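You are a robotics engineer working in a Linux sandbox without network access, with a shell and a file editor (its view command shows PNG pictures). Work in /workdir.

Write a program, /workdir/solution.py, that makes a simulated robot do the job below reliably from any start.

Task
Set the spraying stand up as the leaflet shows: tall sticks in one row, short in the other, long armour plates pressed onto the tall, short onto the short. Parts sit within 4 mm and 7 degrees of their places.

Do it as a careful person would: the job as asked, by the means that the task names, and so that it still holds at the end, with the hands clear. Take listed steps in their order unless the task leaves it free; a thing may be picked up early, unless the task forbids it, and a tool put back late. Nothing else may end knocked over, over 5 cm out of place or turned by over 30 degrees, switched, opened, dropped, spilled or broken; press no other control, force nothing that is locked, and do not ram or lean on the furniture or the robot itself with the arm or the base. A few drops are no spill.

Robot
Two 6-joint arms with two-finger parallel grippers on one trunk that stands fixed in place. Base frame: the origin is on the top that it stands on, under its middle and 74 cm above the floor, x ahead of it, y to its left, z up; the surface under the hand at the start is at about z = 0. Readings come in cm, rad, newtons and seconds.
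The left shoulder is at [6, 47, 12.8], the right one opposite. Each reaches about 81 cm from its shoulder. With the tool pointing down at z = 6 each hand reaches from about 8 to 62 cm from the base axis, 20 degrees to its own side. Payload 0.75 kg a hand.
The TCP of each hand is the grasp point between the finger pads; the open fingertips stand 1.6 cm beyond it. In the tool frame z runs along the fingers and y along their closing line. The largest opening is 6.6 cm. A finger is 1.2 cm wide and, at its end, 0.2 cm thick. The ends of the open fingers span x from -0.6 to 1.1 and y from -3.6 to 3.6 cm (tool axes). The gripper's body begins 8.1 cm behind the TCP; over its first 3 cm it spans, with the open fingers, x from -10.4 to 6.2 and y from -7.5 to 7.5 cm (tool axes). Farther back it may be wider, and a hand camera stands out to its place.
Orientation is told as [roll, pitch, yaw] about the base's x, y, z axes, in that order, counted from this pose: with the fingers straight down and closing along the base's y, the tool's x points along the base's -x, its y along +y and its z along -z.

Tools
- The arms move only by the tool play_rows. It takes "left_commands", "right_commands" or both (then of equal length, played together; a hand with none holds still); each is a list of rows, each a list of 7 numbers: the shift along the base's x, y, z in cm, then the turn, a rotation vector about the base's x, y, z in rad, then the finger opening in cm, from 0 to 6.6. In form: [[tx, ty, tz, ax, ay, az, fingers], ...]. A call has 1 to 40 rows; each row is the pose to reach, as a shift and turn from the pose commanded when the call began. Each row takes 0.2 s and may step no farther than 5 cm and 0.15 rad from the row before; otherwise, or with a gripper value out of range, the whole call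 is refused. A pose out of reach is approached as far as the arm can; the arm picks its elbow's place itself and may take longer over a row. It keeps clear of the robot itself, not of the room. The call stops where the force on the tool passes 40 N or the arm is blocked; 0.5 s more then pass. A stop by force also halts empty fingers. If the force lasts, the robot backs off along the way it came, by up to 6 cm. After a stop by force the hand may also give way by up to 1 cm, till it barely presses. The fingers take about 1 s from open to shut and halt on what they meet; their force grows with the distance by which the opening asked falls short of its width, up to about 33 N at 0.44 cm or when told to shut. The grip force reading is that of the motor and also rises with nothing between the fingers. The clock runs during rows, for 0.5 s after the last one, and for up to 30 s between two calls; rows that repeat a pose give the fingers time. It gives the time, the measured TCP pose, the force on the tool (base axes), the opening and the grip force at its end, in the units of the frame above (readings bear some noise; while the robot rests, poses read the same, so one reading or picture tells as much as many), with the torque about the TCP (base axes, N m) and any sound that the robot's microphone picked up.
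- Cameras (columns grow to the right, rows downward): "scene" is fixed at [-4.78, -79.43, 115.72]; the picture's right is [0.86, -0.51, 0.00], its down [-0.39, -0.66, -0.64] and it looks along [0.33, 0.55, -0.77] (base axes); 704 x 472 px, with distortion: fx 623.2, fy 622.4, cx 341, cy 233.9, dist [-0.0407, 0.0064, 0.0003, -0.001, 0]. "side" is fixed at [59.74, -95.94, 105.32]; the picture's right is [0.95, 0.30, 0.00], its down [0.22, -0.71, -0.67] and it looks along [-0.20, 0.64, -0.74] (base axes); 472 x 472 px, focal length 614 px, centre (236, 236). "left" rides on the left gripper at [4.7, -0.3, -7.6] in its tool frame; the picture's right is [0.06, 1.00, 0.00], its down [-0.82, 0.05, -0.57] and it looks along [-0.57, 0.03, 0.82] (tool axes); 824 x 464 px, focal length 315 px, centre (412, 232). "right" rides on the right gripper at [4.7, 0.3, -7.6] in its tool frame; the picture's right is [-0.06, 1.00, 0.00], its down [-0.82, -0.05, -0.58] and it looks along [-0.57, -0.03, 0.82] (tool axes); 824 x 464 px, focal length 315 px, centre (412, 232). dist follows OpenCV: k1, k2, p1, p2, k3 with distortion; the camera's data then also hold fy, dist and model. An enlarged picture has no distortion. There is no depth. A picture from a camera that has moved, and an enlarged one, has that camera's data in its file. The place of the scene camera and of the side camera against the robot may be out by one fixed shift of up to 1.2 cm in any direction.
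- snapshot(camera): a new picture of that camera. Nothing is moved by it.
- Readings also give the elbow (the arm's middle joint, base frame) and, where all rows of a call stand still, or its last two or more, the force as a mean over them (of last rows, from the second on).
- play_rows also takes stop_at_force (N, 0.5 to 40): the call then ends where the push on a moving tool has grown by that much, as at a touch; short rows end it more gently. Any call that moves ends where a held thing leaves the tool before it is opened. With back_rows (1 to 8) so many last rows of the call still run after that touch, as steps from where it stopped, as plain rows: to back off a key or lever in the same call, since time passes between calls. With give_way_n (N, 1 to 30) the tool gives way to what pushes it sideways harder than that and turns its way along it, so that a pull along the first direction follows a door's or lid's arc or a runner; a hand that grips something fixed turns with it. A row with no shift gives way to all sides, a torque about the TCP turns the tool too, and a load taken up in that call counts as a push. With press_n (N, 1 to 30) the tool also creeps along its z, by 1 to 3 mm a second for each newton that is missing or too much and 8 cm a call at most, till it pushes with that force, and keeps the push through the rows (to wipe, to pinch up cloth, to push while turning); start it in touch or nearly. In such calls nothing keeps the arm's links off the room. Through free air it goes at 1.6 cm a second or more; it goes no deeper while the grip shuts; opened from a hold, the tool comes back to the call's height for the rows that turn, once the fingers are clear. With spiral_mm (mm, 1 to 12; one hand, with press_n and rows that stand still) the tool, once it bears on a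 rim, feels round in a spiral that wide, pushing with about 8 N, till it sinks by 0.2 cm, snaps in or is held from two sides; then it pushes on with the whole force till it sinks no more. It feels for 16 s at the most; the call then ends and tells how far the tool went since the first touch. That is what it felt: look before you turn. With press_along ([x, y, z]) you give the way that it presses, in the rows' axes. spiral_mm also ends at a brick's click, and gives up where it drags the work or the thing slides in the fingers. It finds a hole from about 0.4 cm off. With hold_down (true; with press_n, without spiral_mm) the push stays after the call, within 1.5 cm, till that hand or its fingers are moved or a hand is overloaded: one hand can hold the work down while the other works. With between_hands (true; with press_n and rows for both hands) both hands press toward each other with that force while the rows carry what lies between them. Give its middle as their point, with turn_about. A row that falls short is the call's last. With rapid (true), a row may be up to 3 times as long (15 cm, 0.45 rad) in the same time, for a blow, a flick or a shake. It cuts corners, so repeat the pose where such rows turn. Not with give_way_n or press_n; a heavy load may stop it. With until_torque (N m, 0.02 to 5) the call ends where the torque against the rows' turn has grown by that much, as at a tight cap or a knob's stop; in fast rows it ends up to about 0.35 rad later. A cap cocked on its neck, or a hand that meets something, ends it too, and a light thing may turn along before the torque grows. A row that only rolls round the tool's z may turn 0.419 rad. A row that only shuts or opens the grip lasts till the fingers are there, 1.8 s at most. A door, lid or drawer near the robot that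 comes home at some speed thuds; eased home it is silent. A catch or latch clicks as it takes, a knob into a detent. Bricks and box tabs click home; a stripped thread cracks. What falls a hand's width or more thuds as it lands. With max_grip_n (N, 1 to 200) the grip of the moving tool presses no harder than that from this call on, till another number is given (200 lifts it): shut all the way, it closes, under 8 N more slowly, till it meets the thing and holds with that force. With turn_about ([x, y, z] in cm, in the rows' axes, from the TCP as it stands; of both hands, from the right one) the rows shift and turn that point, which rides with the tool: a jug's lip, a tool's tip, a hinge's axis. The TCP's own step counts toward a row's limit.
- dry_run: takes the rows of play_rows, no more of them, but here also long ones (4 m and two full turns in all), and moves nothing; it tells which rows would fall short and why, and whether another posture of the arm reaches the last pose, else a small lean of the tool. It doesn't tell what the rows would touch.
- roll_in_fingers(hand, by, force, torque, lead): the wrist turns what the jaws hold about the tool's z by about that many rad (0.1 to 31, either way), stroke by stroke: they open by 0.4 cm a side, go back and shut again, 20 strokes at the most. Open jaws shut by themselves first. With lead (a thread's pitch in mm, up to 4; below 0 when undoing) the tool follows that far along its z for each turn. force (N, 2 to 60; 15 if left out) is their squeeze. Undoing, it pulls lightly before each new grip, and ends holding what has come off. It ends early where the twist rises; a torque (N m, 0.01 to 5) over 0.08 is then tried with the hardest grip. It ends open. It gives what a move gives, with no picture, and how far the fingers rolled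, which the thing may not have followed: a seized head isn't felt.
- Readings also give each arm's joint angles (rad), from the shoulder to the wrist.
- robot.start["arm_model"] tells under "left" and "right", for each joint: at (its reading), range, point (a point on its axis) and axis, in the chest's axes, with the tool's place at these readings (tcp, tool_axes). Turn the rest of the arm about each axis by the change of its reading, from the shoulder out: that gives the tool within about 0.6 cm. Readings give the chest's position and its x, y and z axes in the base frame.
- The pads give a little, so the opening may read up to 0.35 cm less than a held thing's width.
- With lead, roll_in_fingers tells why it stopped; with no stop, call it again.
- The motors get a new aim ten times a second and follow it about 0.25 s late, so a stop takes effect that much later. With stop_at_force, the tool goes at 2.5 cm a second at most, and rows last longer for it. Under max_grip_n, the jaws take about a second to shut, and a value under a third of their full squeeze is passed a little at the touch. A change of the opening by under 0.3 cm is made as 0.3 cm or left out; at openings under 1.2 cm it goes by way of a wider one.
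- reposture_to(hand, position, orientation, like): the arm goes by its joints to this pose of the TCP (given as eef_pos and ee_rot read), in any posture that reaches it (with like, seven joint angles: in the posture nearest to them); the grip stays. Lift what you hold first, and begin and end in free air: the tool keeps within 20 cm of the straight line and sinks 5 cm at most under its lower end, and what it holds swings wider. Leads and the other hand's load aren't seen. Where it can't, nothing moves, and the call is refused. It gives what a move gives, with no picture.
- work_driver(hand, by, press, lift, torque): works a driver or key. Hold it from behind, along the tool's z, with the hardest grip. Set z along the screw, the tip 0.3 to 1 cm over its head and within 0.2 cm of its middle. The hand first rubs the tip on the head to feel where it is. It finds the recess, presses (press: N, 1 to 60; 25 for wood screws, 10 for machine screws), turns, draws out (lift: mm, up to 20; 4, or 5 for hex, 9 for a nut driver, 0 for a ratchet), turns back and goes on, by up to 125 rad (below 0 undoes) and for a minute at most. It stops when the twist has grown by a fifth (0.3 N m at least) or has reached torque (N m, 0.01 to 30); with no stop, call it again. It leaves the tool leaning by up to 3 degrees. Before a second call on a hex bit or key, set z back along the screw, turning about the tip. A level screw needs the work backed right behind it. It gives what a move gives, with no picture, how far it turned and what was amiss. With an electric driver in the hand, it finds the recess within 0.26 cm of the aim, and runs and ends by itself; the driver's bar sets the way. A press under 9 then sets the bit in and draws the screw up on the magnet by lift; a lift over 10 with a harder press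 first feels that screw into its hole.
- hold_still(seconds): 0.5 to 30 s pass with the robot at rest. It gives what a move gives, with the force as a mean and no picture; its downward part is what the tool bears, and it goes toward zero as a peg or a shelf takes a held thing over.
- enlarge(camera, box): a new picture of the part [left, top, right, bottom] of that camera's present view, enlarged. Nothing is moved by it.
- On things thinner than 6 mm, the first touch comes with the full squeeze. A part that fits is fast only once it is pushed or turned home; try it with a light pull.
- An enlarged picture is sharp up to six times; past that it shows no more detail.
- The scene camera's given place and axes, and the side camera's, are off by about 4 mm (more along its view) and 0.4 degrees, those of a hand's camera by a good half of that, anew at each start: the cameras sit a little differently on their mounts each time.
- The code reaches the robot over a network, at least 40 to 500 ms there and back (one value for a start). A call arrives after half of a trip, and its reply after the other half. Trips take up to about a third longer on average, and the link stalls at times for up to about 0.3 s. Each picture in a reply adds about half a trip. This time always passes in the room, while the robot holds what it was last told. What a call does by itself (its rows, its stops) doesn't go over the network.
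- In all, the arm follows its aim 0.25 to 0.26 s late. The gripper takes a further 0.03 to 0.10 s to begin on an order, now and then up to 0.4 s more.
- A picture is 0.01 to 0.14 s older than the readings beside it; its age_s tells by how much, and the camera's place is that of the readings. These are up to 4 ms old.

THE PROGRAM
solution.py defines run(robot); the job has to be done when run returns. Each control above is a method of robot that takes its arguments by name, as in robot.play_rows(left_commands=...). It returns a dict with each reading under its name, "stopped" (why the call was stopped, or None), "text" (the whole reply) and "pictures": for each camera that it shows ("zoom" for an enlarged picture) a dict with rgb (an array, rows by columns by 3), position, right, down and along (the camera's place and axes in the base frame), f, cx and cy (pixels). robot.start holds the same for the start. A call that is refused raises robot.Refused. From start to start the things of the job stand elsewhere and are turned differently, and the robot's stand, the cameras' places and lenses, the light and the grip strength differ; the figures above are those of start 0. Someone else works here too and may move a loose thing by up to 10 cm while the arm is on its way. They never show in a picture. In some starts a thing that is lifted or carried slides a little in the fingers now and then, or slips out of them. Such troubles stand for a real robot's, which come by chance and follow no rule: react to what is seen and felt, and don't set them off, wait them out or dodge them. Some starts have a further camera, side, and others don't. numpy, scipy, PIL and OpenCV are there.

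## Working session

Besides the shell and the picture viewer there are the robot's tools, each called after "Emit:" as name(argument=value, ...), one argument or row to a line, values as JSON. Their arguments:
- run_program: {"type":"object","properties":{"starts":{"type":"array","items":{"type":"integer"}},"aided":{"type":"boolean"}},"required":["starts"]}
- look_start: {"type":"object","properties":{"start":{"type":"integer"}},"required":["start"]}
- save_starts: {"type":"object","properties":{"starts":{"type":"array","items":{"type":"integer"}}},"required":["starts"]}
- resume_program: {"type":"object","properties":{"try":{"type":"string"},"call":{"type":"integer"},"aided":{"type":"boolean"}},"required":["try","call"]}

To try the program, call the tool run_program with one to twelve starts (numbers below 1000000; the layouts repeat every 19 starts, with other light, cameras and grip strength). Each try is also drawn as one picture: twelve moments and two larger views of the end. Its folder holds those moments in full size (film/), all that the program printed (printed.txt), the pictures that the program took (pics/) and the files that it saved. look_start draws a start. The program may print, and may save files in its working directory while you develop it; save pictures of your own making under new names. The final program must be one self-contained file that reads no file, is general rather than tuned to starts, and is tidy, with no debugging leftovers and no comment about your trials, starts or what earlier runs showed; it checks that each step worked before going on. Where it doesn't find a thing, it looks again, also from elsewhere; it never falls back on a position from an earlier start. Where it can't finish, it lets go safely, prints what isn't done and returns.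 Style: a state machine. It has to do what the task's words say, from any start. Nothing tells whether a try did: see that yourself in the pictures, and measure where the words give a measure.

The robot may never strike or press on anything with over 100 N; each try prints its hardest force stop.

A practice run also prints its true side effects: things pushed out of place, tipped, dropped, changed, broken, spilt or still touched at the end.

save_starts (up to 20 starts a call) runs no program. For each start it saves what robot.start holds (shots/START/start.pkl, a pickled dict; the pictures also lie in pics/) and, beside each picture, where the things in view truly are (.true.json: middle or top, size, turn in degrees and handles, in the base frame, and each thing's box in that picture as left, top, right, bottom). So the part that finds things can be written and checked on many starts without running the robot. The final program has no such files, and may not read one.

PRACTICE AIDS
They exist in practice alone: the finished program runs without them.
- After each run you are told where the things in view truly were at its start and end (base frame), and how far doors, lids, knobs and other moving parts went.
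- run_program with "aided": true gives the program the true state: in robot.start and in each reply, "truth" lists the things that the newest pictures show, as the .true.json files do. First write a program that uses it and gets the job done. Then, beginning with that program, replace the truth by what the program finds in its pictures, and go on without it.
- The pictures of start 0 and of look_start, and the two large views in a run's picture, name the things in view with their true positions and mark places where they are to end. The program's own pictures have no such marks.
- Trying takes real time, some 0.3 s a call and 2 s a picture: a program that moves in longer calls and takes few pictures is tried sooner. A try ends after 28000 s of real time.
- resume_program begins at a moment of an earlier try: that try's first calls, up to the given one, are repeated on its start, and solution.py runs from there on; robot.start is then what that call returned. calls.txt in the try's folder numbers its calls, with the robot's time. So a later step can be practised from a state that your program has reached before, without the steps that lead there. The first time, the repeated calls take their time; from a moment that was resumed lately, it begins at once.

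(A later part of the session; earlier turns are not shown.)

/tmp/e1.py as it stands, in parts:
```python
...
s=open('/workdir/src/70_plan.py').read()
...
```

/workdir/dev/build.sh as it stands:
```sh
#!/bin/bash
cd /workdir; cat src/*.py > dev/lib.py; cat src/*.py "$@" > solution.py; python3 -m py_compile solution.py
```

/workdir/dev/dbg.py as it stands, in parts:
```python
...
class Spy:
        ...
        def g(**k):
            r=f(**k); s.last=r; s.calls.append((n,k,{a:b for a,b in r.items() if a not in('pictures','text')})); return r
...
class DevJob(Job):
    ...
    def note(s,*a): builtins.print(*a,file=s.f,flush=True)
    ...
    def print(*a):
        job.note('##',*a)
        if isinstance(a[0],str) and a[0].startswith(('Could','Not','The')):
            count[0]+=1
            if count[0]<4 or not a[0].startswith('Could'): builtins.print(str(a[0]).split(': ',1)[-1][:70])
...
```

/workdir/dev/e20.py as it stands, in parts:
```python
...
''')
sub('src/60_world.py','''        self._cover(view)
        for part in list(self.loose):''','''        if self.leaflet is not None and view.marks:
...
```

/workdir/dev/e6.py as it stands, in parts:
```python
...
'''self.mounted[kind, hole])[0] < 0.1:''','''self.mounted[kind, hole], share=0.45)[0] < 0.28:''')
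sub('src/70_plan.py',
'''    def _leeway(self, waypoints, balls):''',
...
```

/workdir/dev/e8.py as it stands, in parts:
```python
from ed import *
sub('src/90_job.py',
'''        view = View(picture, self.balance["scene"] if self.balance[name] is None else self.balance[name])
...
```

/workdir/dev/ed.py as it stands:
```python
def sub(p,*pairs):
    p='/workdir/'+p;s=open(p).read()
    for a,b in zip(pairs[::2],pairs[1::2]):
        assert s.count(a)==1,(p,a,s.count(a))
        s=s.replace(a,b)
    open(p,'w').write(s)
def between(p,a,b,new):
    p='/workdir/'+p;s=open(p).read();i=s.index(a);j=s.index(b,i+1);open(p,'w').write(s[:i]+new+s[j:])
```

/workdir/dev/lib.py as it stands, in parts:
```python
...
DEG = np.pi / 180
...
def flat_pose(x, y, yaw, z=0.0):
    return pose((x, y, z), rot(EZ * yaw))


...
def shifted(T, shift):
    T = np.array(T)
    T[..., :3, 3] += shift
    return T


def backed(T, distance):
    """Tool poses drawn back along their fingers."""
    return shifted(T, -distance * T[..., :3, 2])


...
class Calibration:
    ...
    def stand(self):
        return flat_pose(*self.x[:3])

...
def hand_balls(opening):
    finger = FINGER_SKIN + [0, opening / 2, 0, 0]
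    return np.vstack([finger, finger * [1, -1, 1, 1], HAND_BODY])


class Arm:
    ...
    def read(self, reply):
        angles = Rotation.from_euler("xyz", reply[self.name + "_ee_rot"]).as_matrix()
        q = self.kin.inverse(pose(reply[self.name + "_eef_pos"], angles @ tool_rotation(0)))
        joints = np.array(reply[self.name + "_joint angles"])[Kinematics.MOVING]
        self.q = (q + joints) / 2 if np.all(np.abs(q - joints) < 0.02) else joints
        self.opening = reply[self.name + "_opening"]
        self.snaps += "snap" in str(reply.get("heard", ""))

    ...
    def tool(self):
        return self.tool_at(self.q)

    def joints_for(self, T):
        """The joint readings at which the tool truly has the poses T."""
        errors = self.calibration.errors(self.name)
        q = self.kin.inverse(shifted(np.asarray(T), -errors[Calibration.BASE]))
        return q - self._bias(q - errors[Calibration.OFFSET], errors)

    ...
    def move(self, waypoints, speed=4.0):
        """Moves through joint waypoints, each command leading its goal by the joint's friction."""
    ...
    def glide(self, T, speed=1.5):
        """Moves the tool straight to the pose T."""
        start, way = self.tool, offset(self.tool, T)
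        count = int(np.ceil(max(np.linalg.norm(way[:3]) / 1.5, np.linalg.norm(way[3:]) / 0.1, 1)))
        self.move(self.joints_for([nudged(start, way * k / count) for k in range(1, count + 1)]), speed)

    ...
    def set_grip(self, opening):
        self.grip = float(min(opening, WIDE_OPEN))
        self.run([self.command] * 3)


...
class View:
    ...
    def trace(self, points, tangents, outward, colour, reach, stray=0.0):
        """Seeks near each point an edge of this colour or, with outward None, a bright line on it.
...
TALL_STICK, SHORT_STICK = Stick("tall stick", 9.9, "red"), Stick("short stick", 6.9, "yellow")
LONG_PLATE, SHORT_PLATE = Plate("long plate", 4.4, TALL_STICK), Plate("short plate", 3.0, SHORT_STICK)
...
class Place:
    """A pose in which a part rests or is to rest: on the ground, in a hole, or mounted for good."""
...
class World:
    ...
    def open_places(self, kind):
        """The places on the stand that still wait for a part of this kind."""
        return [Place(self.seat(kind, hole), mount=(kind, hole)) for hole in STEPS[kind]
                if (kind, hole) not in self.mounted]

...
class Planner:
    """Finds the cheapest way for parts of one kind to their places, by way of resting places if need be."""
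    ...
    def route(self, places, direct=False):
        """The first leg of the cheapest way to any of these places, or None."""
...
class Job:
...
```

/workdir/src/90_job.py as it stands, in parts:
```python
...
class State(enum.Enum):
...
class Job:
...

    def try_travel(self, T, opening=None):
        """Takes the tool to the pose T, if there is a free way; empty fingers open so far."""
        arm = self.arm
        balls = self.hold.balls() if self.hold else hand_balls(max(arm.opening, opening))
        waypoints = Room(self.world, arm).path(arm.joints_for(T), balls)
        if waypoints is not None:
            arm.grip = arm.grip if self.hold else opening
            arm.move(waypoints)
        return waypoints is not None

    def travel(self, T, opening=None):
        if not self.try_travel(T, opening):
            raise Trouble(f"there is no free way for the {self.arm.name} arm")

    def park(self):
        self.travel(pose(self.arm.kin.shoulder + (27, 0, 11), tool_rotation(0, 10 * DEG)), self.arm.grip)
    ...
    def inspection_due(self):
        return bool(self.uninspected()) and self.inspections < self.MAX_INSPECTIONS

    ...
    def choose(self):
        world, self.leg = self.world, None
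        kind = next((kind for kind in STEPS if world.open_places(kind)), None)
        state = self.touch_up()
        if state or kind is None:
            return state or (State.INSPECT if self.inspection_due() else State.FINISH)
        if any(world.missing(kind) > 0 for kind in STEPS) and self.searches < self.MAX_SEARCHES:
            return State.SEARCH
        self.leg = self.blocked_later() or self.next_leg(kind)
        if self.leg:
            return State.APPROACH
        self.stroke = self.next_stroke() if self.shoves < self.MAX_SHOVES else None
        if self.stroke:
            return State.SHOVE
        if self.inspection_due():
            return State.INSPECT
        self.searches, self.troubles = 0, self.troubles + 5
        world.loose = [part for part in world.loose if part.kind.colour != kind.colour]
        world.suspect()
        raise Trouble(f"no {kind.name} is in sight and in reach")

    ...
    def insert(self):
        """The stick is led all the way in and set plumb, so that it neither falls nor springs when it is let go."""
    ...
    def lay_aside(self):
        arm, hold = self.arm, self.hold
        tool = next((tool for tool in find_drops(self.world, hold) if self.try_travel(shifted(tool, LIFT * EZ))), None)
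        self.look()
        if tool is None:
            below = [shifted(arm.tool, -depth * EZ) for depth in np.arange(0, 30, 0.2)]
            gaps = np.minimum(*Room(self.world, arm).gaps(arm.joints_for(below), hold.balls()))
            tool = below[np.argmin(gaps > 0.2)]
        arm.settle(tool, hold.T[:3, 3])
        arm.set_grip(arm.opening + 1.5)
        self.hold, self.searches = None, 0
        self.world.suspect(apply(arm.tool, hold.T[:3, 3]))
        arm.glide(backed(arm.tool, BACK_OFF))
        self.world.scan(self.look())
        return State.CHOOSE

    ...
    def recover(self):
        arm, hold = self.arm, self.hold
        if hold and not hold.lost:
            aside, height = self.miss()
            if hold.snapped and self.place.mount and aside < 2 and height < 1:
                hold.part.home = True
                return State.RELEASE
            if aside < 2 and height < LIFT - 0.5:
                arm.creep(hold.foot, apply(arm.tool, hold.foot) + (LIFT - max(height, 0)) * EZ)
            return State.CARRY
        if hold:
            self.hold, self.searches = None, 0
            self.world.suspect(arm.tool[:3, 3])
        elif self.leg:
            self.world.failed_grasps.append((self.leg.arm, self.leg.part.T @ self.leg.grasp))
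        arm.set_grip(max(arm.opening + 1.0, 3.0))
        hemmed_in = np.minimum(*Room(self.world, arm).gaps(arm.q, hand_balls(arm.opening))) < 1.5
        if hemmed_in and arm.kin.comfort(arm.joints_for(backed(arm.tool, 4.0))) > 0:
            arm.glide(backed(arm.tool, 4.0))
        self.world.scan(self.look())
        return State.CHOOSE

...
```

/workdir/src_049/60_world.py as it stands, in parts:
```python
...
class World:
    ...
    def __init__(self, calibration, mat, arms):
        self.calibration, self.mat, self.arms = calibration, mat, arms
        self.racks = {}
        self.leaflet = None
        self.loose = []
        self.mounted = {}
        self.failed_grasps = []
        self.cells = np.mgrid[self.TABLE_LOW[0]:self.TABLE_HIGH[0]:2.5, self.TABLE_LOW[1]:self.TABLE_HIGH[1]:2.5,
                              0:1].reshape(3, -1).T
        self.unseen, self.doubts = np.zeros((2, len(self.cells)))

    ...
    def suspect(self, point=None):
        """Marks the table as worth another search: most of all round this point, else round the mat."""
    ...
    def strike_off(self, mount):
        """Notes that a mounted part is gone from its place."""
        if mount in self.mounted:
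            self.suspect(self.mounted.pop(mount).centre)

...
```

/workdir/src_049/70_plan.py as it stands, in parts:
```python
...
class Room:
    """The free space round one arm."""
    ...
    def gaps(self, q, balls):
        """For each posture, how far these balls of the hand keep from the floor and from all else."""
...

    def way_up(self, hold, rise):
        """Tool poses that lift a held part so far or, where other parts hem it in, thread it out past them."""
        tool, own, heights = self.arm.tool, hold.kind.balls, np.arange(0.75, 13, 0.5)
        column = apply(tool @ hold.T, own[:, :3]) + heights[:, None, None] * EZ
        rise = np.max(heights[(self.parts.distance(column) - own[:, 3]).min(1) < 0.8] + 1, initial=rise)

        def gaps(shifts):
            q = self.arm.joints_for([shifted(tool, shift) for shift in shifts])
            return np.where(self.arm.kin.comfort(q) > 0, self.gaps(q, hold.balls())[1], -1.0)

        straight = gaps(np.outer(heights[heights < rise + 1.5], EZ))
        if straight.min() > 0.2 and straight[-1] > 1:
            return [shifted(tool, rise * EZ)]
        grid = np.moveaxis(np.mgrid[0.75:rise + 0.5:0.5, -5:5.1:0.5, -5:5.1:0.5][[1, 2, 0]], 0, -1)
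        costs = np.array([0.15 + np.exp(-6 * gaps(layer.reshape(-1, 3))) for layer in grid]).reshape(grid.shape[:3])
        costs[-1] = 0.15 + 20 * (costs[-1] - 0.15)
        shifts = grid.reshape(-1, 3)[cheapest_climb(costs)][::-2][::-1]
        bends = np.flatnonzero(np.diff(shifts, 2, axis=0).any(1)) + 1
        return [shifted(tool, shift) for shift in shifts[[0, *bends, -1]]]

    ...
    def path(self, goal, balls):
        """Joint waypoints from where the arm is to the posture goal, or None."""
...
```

```bash
cd /workdir && python3 - <<'EOF'
import glob,re,collections
rows=[]
for f in sorted(glob.glob('runs/0[2-5]*/trace.txt')):
    L=open(f).read().split('\n')
    for i,l in enumerate(L):
        m=re.match(r'CHOOSE>APPROACH.* (left|right) (\w+ \w+) \[(.*?)\] z\[(.*?)\].*cost ([\d.]+)',l)
        if not m: continue
        c=float(m[5]);p=[float(x) for x in m[3].split()];z=[float(x) for x in m[4].split()]
        out='?'
        for k in L[i+1:i+5]:
            if k.startswith('GRIP>CARRY'): out='ok';break
            if k.startswith('## Could'): out=k.split(': ',1)[1][:48];break
            if k.startswith('APPROACH>CHOOSE'): out='replan';break
        rows.append((f.split('/')[1],m[2],p,z,c,out))
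print(len(rows))
print('lying sticks on the stand top:')
for r in rows:
    if 'stick' in r[1] and 3.3<r[2][2]<4.4 and abs(r[3][2])<0.5: print(r[0],r[1],r[2],r[4],r[5])
print('other dear ones')
C=collections.Counter((('stick' if 'stick' in r[1] else 'plate'),min(int(r[4]//10),3),r[5]=='ok') for r in rows if r[4]>10 and r[5]!='replan' and not 3.3<r[2][2]<4.4)
print(sorted(C.items()))
EOF
```

```text
806
lying sticks on the stand top:
041_start136 short stick [37.16, 1.09, 3.78] 14.6 ok
041_start137 short stick [39.1, -12.23, 3.79] 16.2 ok
041_start137 short stick [44.24, -11.53, 3.8] 40.9 the short stick is not where it was
041_start137 short stick [44.24, -11.53, 3.81] 46.2 the short stick is not where it was
041_start137 short stick [44.24, -11.52, 3.82] 51.4 ok
041_start138 short stick [36.96, 6.02, 3.8] 31.6 the short stick does not show where it was
041_start138 short stick [34.68, 1.32, 3.8] 36.5 replan
041_start138 short stick [35.77, 0.41, 3.8] 29.3 the short stick does not show where it was
041_start138 short stick [34.07, -5.49, 3.81] 17.9 ok
041_start139 short stick [37.96, -0.9, 3.8] 40.3 replan
041_start139 short stick [37.95, -0.89, 3.8] 41.6 ok
041_start140 short stick [38.08, 1.1, 3.8] 14.8 ok
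041_start141 short stick [41.15, -11.7, 3.8] 7.8 ok
041_start142 short stick [39.24, -8.81, 3.8] 24.7 replan
041_start142 short stick [38.87, -8.94, 3.83] 22.8 ok
041_start143 short stick [40.22, 0.83, 3.8] 18.9 the short stick does not show where it was
041_start143 short stick [40.91, -5.06, 3.8] 25.5 the short stick does not show where it was
041_start143 short stick [44.01, -2.9, 3.8] 35.3 the short stick is not where it was
041_start143 short stick [44.34, -3.12, 3.82] 36.5 replan
041_start143 short stick [44.08, -2.96, 3.81] 42.6 replan
041_start143 short stick [44.07, -2.96, 3.84] 44.9 the short stick is not where it was
041_start143 short stick [44.08, -2.96, 3.82] 48.6 the fingers closed to 0.45 cm on a short stick
041_start143 short stick [45.66, 4.19, 3.8] 36.7 the short stick does not show where it was
041_start144 short stick [43.13, -4.9, 3.8] 32.6 the short stick does not show where it was
041_start145 short stick [38.15, -3.65, 3.8] 28.8 the fingers do not get down to the short stick
041_start145 short stick [38.16, -3.67, 3.8] 30.0 the fingers do not get down to the short stick
041_start145 short stick [38.14, -3.66, 3.8] 35.1 replan
041_start145 short stick [38.55, -3.53, 3.8] 33.0 replan
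041_start145 short stick [38.34, -3.34, 3.8] 38.1 the fingers do not get down to the short stick
041_start145 short stick [38.35, -3.33, 3.82] 40.3 ok
041_start146 short stick [35.85, 5.07, 3.8] 22.0 the short stick does not show where it was
041_start146 short stick [38.53, 5.24, 3.8] 33.4 replan
041_start146 short stick [38.54, 5.19, 3.78] 35.3 ok
041_start147 short stick [38.04, 4.27, 3.8] 13.6 replan
041_start147 short stick [37.91, 4.27, 3.81] 13.7 ok
043_start160 tall stick [40.17, -4.57, 3.79] 6.1 ok
043_start163 short stick [43.56, 5.0, 3.79] 33.8 ok
043_start163 short stick [41.61, 6.96, 3.8] 32.8 ok
043_start165 tall stick [36.02, 5.12, 3.8] 16.5 ok
043_start166 short stick [42.39, -4.83, 3.8] 31.1 ok
044_start168 tall stick [44.26, 8.96, 3.31] 9.9 ok
044_start169 short stick [40.74, -10.23, 3.8] 26.9 ok
044_start169 short stick [37.05, -10.79, 3.81] 13.9 ok
044_start170 tall stick [39.74, -3.48, 3.8] 13.6 ok
044_start170 short stick [43.12, -6.85, 3.8] 33.9 ok
044_start174 short stick [42.73, 2.9, 3.8] 27.5 ok
044_start175 short stick [43.19, -9.91, 3.8] 29.3 ok
044_start176 short stick [33.8, -9.24, 3.8] 13.9 ok
044_start178 short stick [44.02, 5.53, 3.79] 39.0 ok
050_start192 short stick [44.64, 2.71, 3.81] 36.9 the short stick does not show where it was
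050_start192 short stick [44.62, 2.74, 3.8] 39.8 the short stick is not where it was
050_start192 short stick [44.62, 2.75, 3.79] 42.7 the fingers closed to 0.0 cm on a short stick
050_start199 tall stick [35.05, 2.06, 3.8] 11.4 ok
other dear ones
[(('plate', 1, False), 2), (('plate', 1, True), 12), (('stick', 1, True), 22), (('stick', 2, False), 2), (('stick', 2, True), 11), (('stick', 3, False), 2), (('stick', 3, True), 10)]
```

```bash
cd /workdir && sed -n 40,120p dev/lv.py; cat dev/fault2.py; cat dev/fault3.py | head -50
```

```text
    for e,f in zip(L,P): e['file']=f
    return L
def view2(e):
    p=json.load(open(e['file'][:-3]+'json'));p['rgb']=cv2.imread(e['file'])[:,:,::-1]
    v=View(p,e['bal']);v.T=e['T'];v.tool=e['tool'];v.raw=np.ascontiguousarray(p['rgb']);v.e=e;v.marks=e['marks'];v.hide_fingers(e['opening']);v.blend_label(e['mat']);return v
class FakeArm:
    def __init__(s,y): s.kin=type('K',(),dict(shoulder=np.array([6,y,12.8])))
def world2(e,parts=True):
    S=e['stand'];cal=Calibration(('left','right'),np.r_[S[:2,3],np.arctan2(S[1,0],S[0,0])])
    w=World(cal,e['mat'],[FakeArm(47),FakeArm(-47)]);w.racks={KINDS[k]:r for k,r in e['racks'].items()};w.leaflet=e['leaflet']
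    if parts:
        w.loose=[Part(KINDS[k],T) for k,T in e['loose']];w.mounted={(KINDS[k],i):Part(KINDS[k],w.seat(KINDS[k],i)) for k,i in e['mounted']}
    return w
def to_true(e,start):
    T=truth(start);m=np.mean([t[1][:2] for t in T if 'stick' in t[0]],0)-[8.65,0]
    return flat_pose(*m,0)@inv(e['mat'])
def tname(t): n=t['name'].split();return n[0]+' '+n[-1]
def crop_draw(v,centre,half,k,draw):
    c=v.project(centre);o=np.maximum((c-half).astype(int),0);im=np.zeros((2*half,2*half,3),np.uint8);a=v.raw[o[1]:o[1]+2*half,o[0]:o[0]+2*half];im[:a.shape[0],:a.shape[1]]=a
    im=cv2.resize(im,None,fx=k,fy=k,interpolation=cv2.INTER_CUBIC)
    def dots(P,col):
        for p in v.project(P):
            if np.isfinite(p).all(): cv2.circle(im,tuple(((p-o+.5)*k-.5).round().astype(int)),1,col,-1)
    draw(dots);return im
def outline_pts(kind,T,v): return apply(T,kind.outline(apply(inv(T),v.eye))[0])

def plot(x,y,c=None,xr=None,yr=None,title='',w=300,h=300):
    x,y=np.asarray(x,float),np.asarray(y,float);xr=xr or (np.nanmin(x),np.nanmax(x)+1e-9);yr=yr or (np.nanmin(y),np.nanmax(y)+1e-9)
    im=np.full((h,w,3),255,np.uint8);X=lambda v:int((v-xr[0])/(xr[1]-xr[0])*(w-1));Y=lambda v:int((yr[1]-v)/(yr[1]-yr[0])*(h-1))
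    for v in np.linspace(*yr,9): cv2.line(im,(0,Y(v)),(w,Y(v)),(220,220,220))
    cv2.line(im,(X(0),0),(X(0),h),(150,150,150));cv2.line(im,(0,Y(0)),(w,Y(0)),(150,150,150));cv2.rectangle(im,(0,0),(w-1,h-1),(0,0,0))
    c=np.zeros(len(x)) if c is None else np.asarray(c,float);c=(c-c.min())/(np.ptp(c)+1e-9)
    for a,b,k in zip(x,y,c):
        if np.isfinite(a+b): cv2.circle(im,(X(a),Y(np.clip(b,*yr))),2,(int(255*k),60,int(255-255*k)),-1)
    cv2.putText(im,f'{title} y{yr[0]:.3g}..{yr[1]:.3g}',(4,14),0,0.45,(0,0,0),1,cv2.LINE_AA);return im
class FakeRobot:
    def __init__(s,n): s.start=pickle.load(open(f'/workdir/shots/{n%19}/start.pkl','rb'))
def world3(e,st):
    """world with real arms at a log entry"""
    w=world2(e);w.calibration.x=e['x'].copy();r=FakeRobot(st);w.arms=[Arm(r,h,w.calibration) for h in('left','right')]
    for a in w.arms: a.q=a.kin.inverse(pose(a.kin.shoulder+(27,0,11),tool_rotation(0,10*DEG)))
    a=w.arms[e['arm']=='right'];a.q=e['q'];a.opening=e['opening'];return w,a
def yl(T):
    z=T[:3,2];y=T[:3,1];h=np.arctan2(-y[0],y[1]);d=np.array([np.cos(h),np.sin(h),0]);return f'{h/DEG:.0f}/{np.arctan2(z@d,-z[2])/DEG:.0f}'
class FaultJob(DevJob):
    """Practice only: pulls a bare short stick out and lets it fall on the stand, unknown to the program."""
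    def __init__(s,robot):
        super().__init__(robot)
        s.g=np.random.default_rng(int(abs(robot.start['left_eef_pos'][0])*1000+abs(robot.start['right_eef_pos'][1])*100))
        s.after=int(s.g.integers(0,4));s.phase=0
    def step(s,state):
        w=s.world
        if s.phase==0 and state is State.CHOOSE and not w.open_places(SHORT_STICK) and 4-len(w.open_places(SHORT_PLATE))>=s.after:
            bare=[h for h in range(4,8) if (SHORT_PLATE,h) not in w.mounted]
            s.phase=2
            if bare:
                s.mount=(SHORT_STICK,int(s.g.choice(bare)));s.victim=w.mounted.pop(s.mount);w.loose.append(s.victim);s.phase=1
                leg=Planner(w,SHORT_STICK,[s.victim]).route([Place(w.seat(*s.mount),mount=s.mount)],direct=True)
                if leg: s.leg=leg;return State.APPROACH
                s.phase=2;w.loose.remove(s.victim);w.mounted[s.mount]=s.victim
        if s.phase==1 and state is State.CARRY and s.hold:
            s.phase=2;a=s.arm
            d=w.calibration.stand[:3,:3]@np.array([s.g.uniform(1.0,2.0),s.g.uniform(-1.5,1.5),-1.0])
            builtins.print('drop hole',s.mount[1],'after',s.after);s.note('## DROP')
            a.glide(shifted(a.tool,d),speed=1.0);a.set_grip(3.0);s.hold=s.leg=None
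            s.victim.T=w.seat(*s.mount);w.mounted[s.mount]=s.victim
            a.glide(backed(a.tool,5));s.robot.hold_still(seconds=1)
            return State.CHOOSE
        return super().step(state)
DevJob=FaultJob
Job.MAX_TROUBLES=20


class FaultJob(DevJob):
    """Practice only: lays a tall stick into the gutter behind the stand; it is needed last."""
    def __init__(s,robot):
        super().__init__(robot)
        s.g=np.random.default_rng(7+int(abs(robot.start["left_eef_pos"][0])*1000+abs(robot.start['right_eef_pos'][1])*100))
        s.phase=0;s.y=s.g.uniform(-7,7);s.x=s.g.uniform(15.5,16.2);s.tries=0
        s.STOP=lambda s: s.phase==3 and not s.world.open_places(TALL_STICK) and s.state is State.CHECK
    def target(s): return Place(s.world.mat@pose((s.x,s.y,1.45),rot(EX*90*DEG*s.way)))
    def step(s,state):
        w=s.world
        if s.phase==0 and state is State.CHOOSE:
            s.tries+=1
            parts=[p for p in w.loose if p.kind is TALL_STICK];parts=[p for p in parts if not p.upright] or parts
            legs=[]
            for s.way in (1,-1):
                leg=Planner(w,TALL_STICK,parts).route([s.target()])
                if leg: legs.append((leg.cost,s.way,leg))
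            if legs and s.tries<6:
                _,s.way,s.leg=min(legs,key=lambda l:l[0]);return State.APPROACH
            builtins.print('no gutter');return State.FINISH
        if s.phase==0 and state is State.RELEASE and np.linalg.norm(s.place.T[:3,3]-s.target().T[:3,3])<0.1:
            s.phase=1;s.note('## GUTTER')
        if s.phase==1 and state is State.CHOOSE:
            if len(w.open_places(TALL_STICK))==1:
                s.phase=3;s.note('## NEEDED',[(apply(inv(w.mat),t['centre']),t['tilt']) for t in s.robot.last['truth'] if 'tall' in t['name'] and t['tilt']>40])
                for p in w.loose: p.failures=0
            else:
                parts=[p for p in w.loose if p.kind is TALL_STICK and p.upright]
                s.leg=Planner(w,TALL_STICK,parts).route(w.open_places(TALL_STICK));return State.APPROACH
        return super().step(state)
DevJob=FaultJob
Job.MAX_TROUBLES=20
```

```bash
cd /workdir && python3 - <<'EOF'
import sys; sys.path.insert(0,'dev')
from ed import sub, between
sub('src/60_world.py',
'''        self.failed_grasps = []
''','''        self.shaken = False
        self.failed_grasps = []
''',
'''        """Notes that a mounted part is gone from its place."""
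        if mount in self.mounted:
''','''        """Notes that a mounted part is gone from its place; whatever took it off may have turned the others."""
        if mount in self.mounted:
            self.shaken = True
''')
sub('src/70_plan.py',
'''    def way_up(self, hold, rise):''',
'''    def can_open(self, opening):
        """Whether the fingers can open so far where the hand is now."""
        swept = np.vstack([hand_balls(width) for width in np.linspace(self.arm.opening, opening, 6)])
        return opening <= self.arm.grip or self.gaps(self.arm.q, swept)[1] > 0.2

    def way_up(self, hold, rise):''')
between('src/90_job.py','    def try_travel(self','    def travel(self',
'''    def try_travel(self, T, opening=None):
        """Takes the tool to the pose T, if there is a free way; empty fingers open so far once they have room."""
        arm, room = self.arm, Room(self.world, self.arm)
        on_the_way = arm.grip if self.hold or not room.can_open(opening) else opening
        balls = self.hold.balls() if self.hold else hand_balls(max(arm.opening, on_the_way))
        waypoints = room.path(arm.joints_for(T), balls)
        if waypoints is None:
            return False
        arm.grip = on_the_way
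        arm.move(waypoints)
        if not self.hold and opening > on_the_way:
            arm.set_grip(opening)
        return True

''')
sub('src/90_job.py',
'''        if state or kind is None:
            return state or (State.INSPECT if self.inspection_due() else State.FINISH)
''',
'''        if state:
            return state
        if (kind is None or world.shaken) and self.inspection_due():
            return State.INSPECT
        if kind is None:
            return State.FINISH
        world.shaken = False
''',
'''            self.hold, self.searches = None, 0
            self.world.suspect(arm.tool[:3, 3])
''',
'''            self.hold, self.searches, self.world.shaken = None, 0, True
            self.world.suspect(arm.tool[:3, 3])
''',
'''        arm.set_grip(max(arm.opening + 1.0, 3.0))
        hemmed_in =''',
'''        wide = max(arm.opening + 1.0, 3.0)
        if Room(self.world, arm, self.leg and self.leg.part).can_open(wide):
            arm.set_grip(wide)
        elif arm.grip == 0:
            arm.set_grip(arm.opening + 1.0)
        hemmed_in =''')
EOF
grep -n "try_travel\|self.travel(" src/90_job.py; sed -n '/def choose/,/def search/p' src/90_job.py; sed -n '/def recover/,$p' src/90_job.py
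```

```text
74:    def try_travel(self, T, opening=None):
89:        if not self.try_travel(T, opening):
93:        self.travel(pose(self.arm.kin.shoulder + (27, 0, 11), tool_rotation(0, 10 * DEG)), self.arm.grip)
106:        self.travel(vantage[1], WIDE_OPEN)
126:            self.travel(pose(position, tool_rotation(yaw * arm.side * DEG, lean * DEG)), WIDE_OPEN)
186:        return self.try_travel(shifted(chosen @ inv(hold.T), LIFT * EZ))
196:        self.travel(backed(T @ leg.grasp, BACK_OFF), leg.opening)
320:        self.travel(backed(start, BACK_OFF), 0.0)
343:            self.travel(hover, leg.opening)
440:        tool = next((tool for tool in find_drops(self.world, hold) if self.try_travel(shifted(tool, LIFT * EZ))), None)
    def choose(self):
        world, self.leg = self.world, None
        kind = next((kind for kind in STEPS if world.open_places(kind)), None)
        state = self.touch_up()
        if state:
            return state
        if (kind is None or world.shaken) and self.inspection_due():
            return State.INSPECT
        if kind is None:
            return State.FINISH
        world.shaken = False
        if any(world.missing(kind) > 0 for kind in STEPS) and self.searches < self.MAX_SEARCHES:
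            return State.SEARCH
        self.leg = self.blocked_later() or self.next_leg(kind)
        if self.leg:
            return State.APPROACH
        self.stroke = self.next_stroke() if self.shoves < self.MAX_SHOVES else None
        if self.stroke:
            return State.SHOVE
        if self.inspection_due():
            return State.INSPECT
        self.searches, self.troubles = 0, self.troubles + 5
        world.loose = [part for part in world.loose if part.kind.colour != kind.colour]
        world.suspect()
        raise Trouble(f"no {kind.name} is in sight and in reach")

    def search(self):
    def recover(self):
        arm, hold = self.arm, self.hold
        if hold and not hold.lost:
            aside, height = self.miss()
            if hold.snapped and self.place.mount and aside < 2 and height < 1:
                hold.part.home = True
                return State.RELEASE
            if aside < 2 and height < LIFT - 0.5:
                arm.creep(hold.foot, apply(arm.tool, hold.foot) + (LIFT - max(height, 0)) * EZ)
            return State.CARRY
        if hold:
            self.hold, self.searches, self.world.shaken = None, 0, True
            self.world.suspect(arm.tool[:3, 3])
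        elif self.leg:
            self.world.failed_grasps.append((self.leg.arm, self.leg.part.T @ self.leg.grasp))
        wide = max(arm.opening + 1.0, 3.0)
        if Room(self.world, arm, self.leg and self.leg.part).can_open(wide):
            arm.set_grip(wide)
        elif arm.grip == 0:
            arm.set_grip(arm.opening + 1.0)
        hemmed_in = np.minimum(*Room(self.world, arm).gaps(arm.q, hand_balls(arm.opening))) < 1.5
        if hemmed_in and arm.kin.comfort(arm.joints_for(backed(arm.tool, 4.0))) > 0:
            arm.glide(backed(arm.tool, 4.0))
        self.world.scan(self.look())
        return State.CHOOSE

    def finish(self):
        mounted = self.world.mounted if self.world else {}
        undone = [(kind, hole) for kind, holes in STEPS.items() for hole in holes
                  if (kind, hole) not in mounted or (isinstance(kind, Plate) and not (
                      mounted[kind, hole].home and abs(self.world.skew((kind, hole))) < 7 * DEG))]
        for heading, mounts in (("Not done", undone), ("Not confirmed by a last look", self.uninspected())):
            if mounts:
                print(f"{heading}: " + ", ".join(f"{kind.name} {hole % 4 + 1}" for kind, hole in mounts))
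        if not undone:
            print("The stand is set up.")
        if self.arm:
            self.park()
        return State.FINISH


def run(robot):
    Job(robot).run()
```

```bash
cd /workdir && cat > dev/fault6.py <<'EOF'


class FaultJob(DevJob):
    """Practice only: unknown to the program, turns long plates, pulls a bare short stick out and lets it fall on the stand."""
    def __init__(s,robot):
        super().__init__(robot)
        s.g=np.random.default_rng(int(abs(robot.start['left_eef_pos'][0])*1000+abs(robot.start['right_eef_pos'][1])*100))
        s.after=int(s.g.integers(0,4));s.phase=0
    def step(s,state):
        w=s.world
        if s.phase==0 and state is State.CHOOSE and not w.open_places(SHORT_STICK) and 4-len(w.open_places(SHORT_PLATE))>=s.after:
            bare=[h for h in range(4,8) if (SHORT_PLATE,h) not in w.mounted]
            s.phase=2
            if bare:
                s.mount=(SHORT_STICK,int(s.g.choice(bare)));h=s.mount[1]-4;turned=[]
                for hole in (h,h+1 if h<3 else h-1):
                    mount=(LONG_PLATE,hole);part=w.mounted[mount];seat=w.seat(*mount);way=s.g.choice([-1,1])
                    for a in (38,55):
                        part.T=seat@flat_pose(0,0,way*a*DEG);s.place=Place(seat,mount=mount);super().step(State.TURN)
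                    turned.append((part,seat))
                s.turned=turned
                s.victim=w.mounted.pop(s.mount);w.loose.append(s.victim);s.phase=1
                leg=Planner(w,SHORT_STICK,[s.victim]).route([Place(w.seat(*s.mount),mount=s.mount)],direct=True)
                if leg: s.leg=leg;return State.APPROACH
                s.phase=2;w.loose.remove(s.victim);w.mounted[s.mount]=s.victim
                for part,seat in s.turned: part.T=seat
        if s.phase==1 and state is State.CARRY and s.hold:
            s.phase=2;a=s.arm
            d=w.calibration.stand[:3,:3]@np.array([s.g.uniform(1.0,2.0),s.g.uniform(-1.5,1.5),-1.0])
            builtins.print('drop hole',s.mount[1],'after',s.after);s.note('## DROP')
            a.glide(shifted(a.tool,d),speed=1.0);a.set_grip(3.0);s.hold=s.leg=None
            s.victim.T=w.seat(*s.mount);w.mounted[s.mount]=s.victim
            for part,seat in s.turned: part.T=seat
            a.glide(backed(a.tool,5));s.robot.hold_still(seconds=1)
            return State.CHOOSE
        return super().step(state)
DevJob=FaultJob
Job.MAX_TROUBLES=25
EOF
dev/build.sh dev/dbg.py dev/fault6.py
```

```text
(no output)
```

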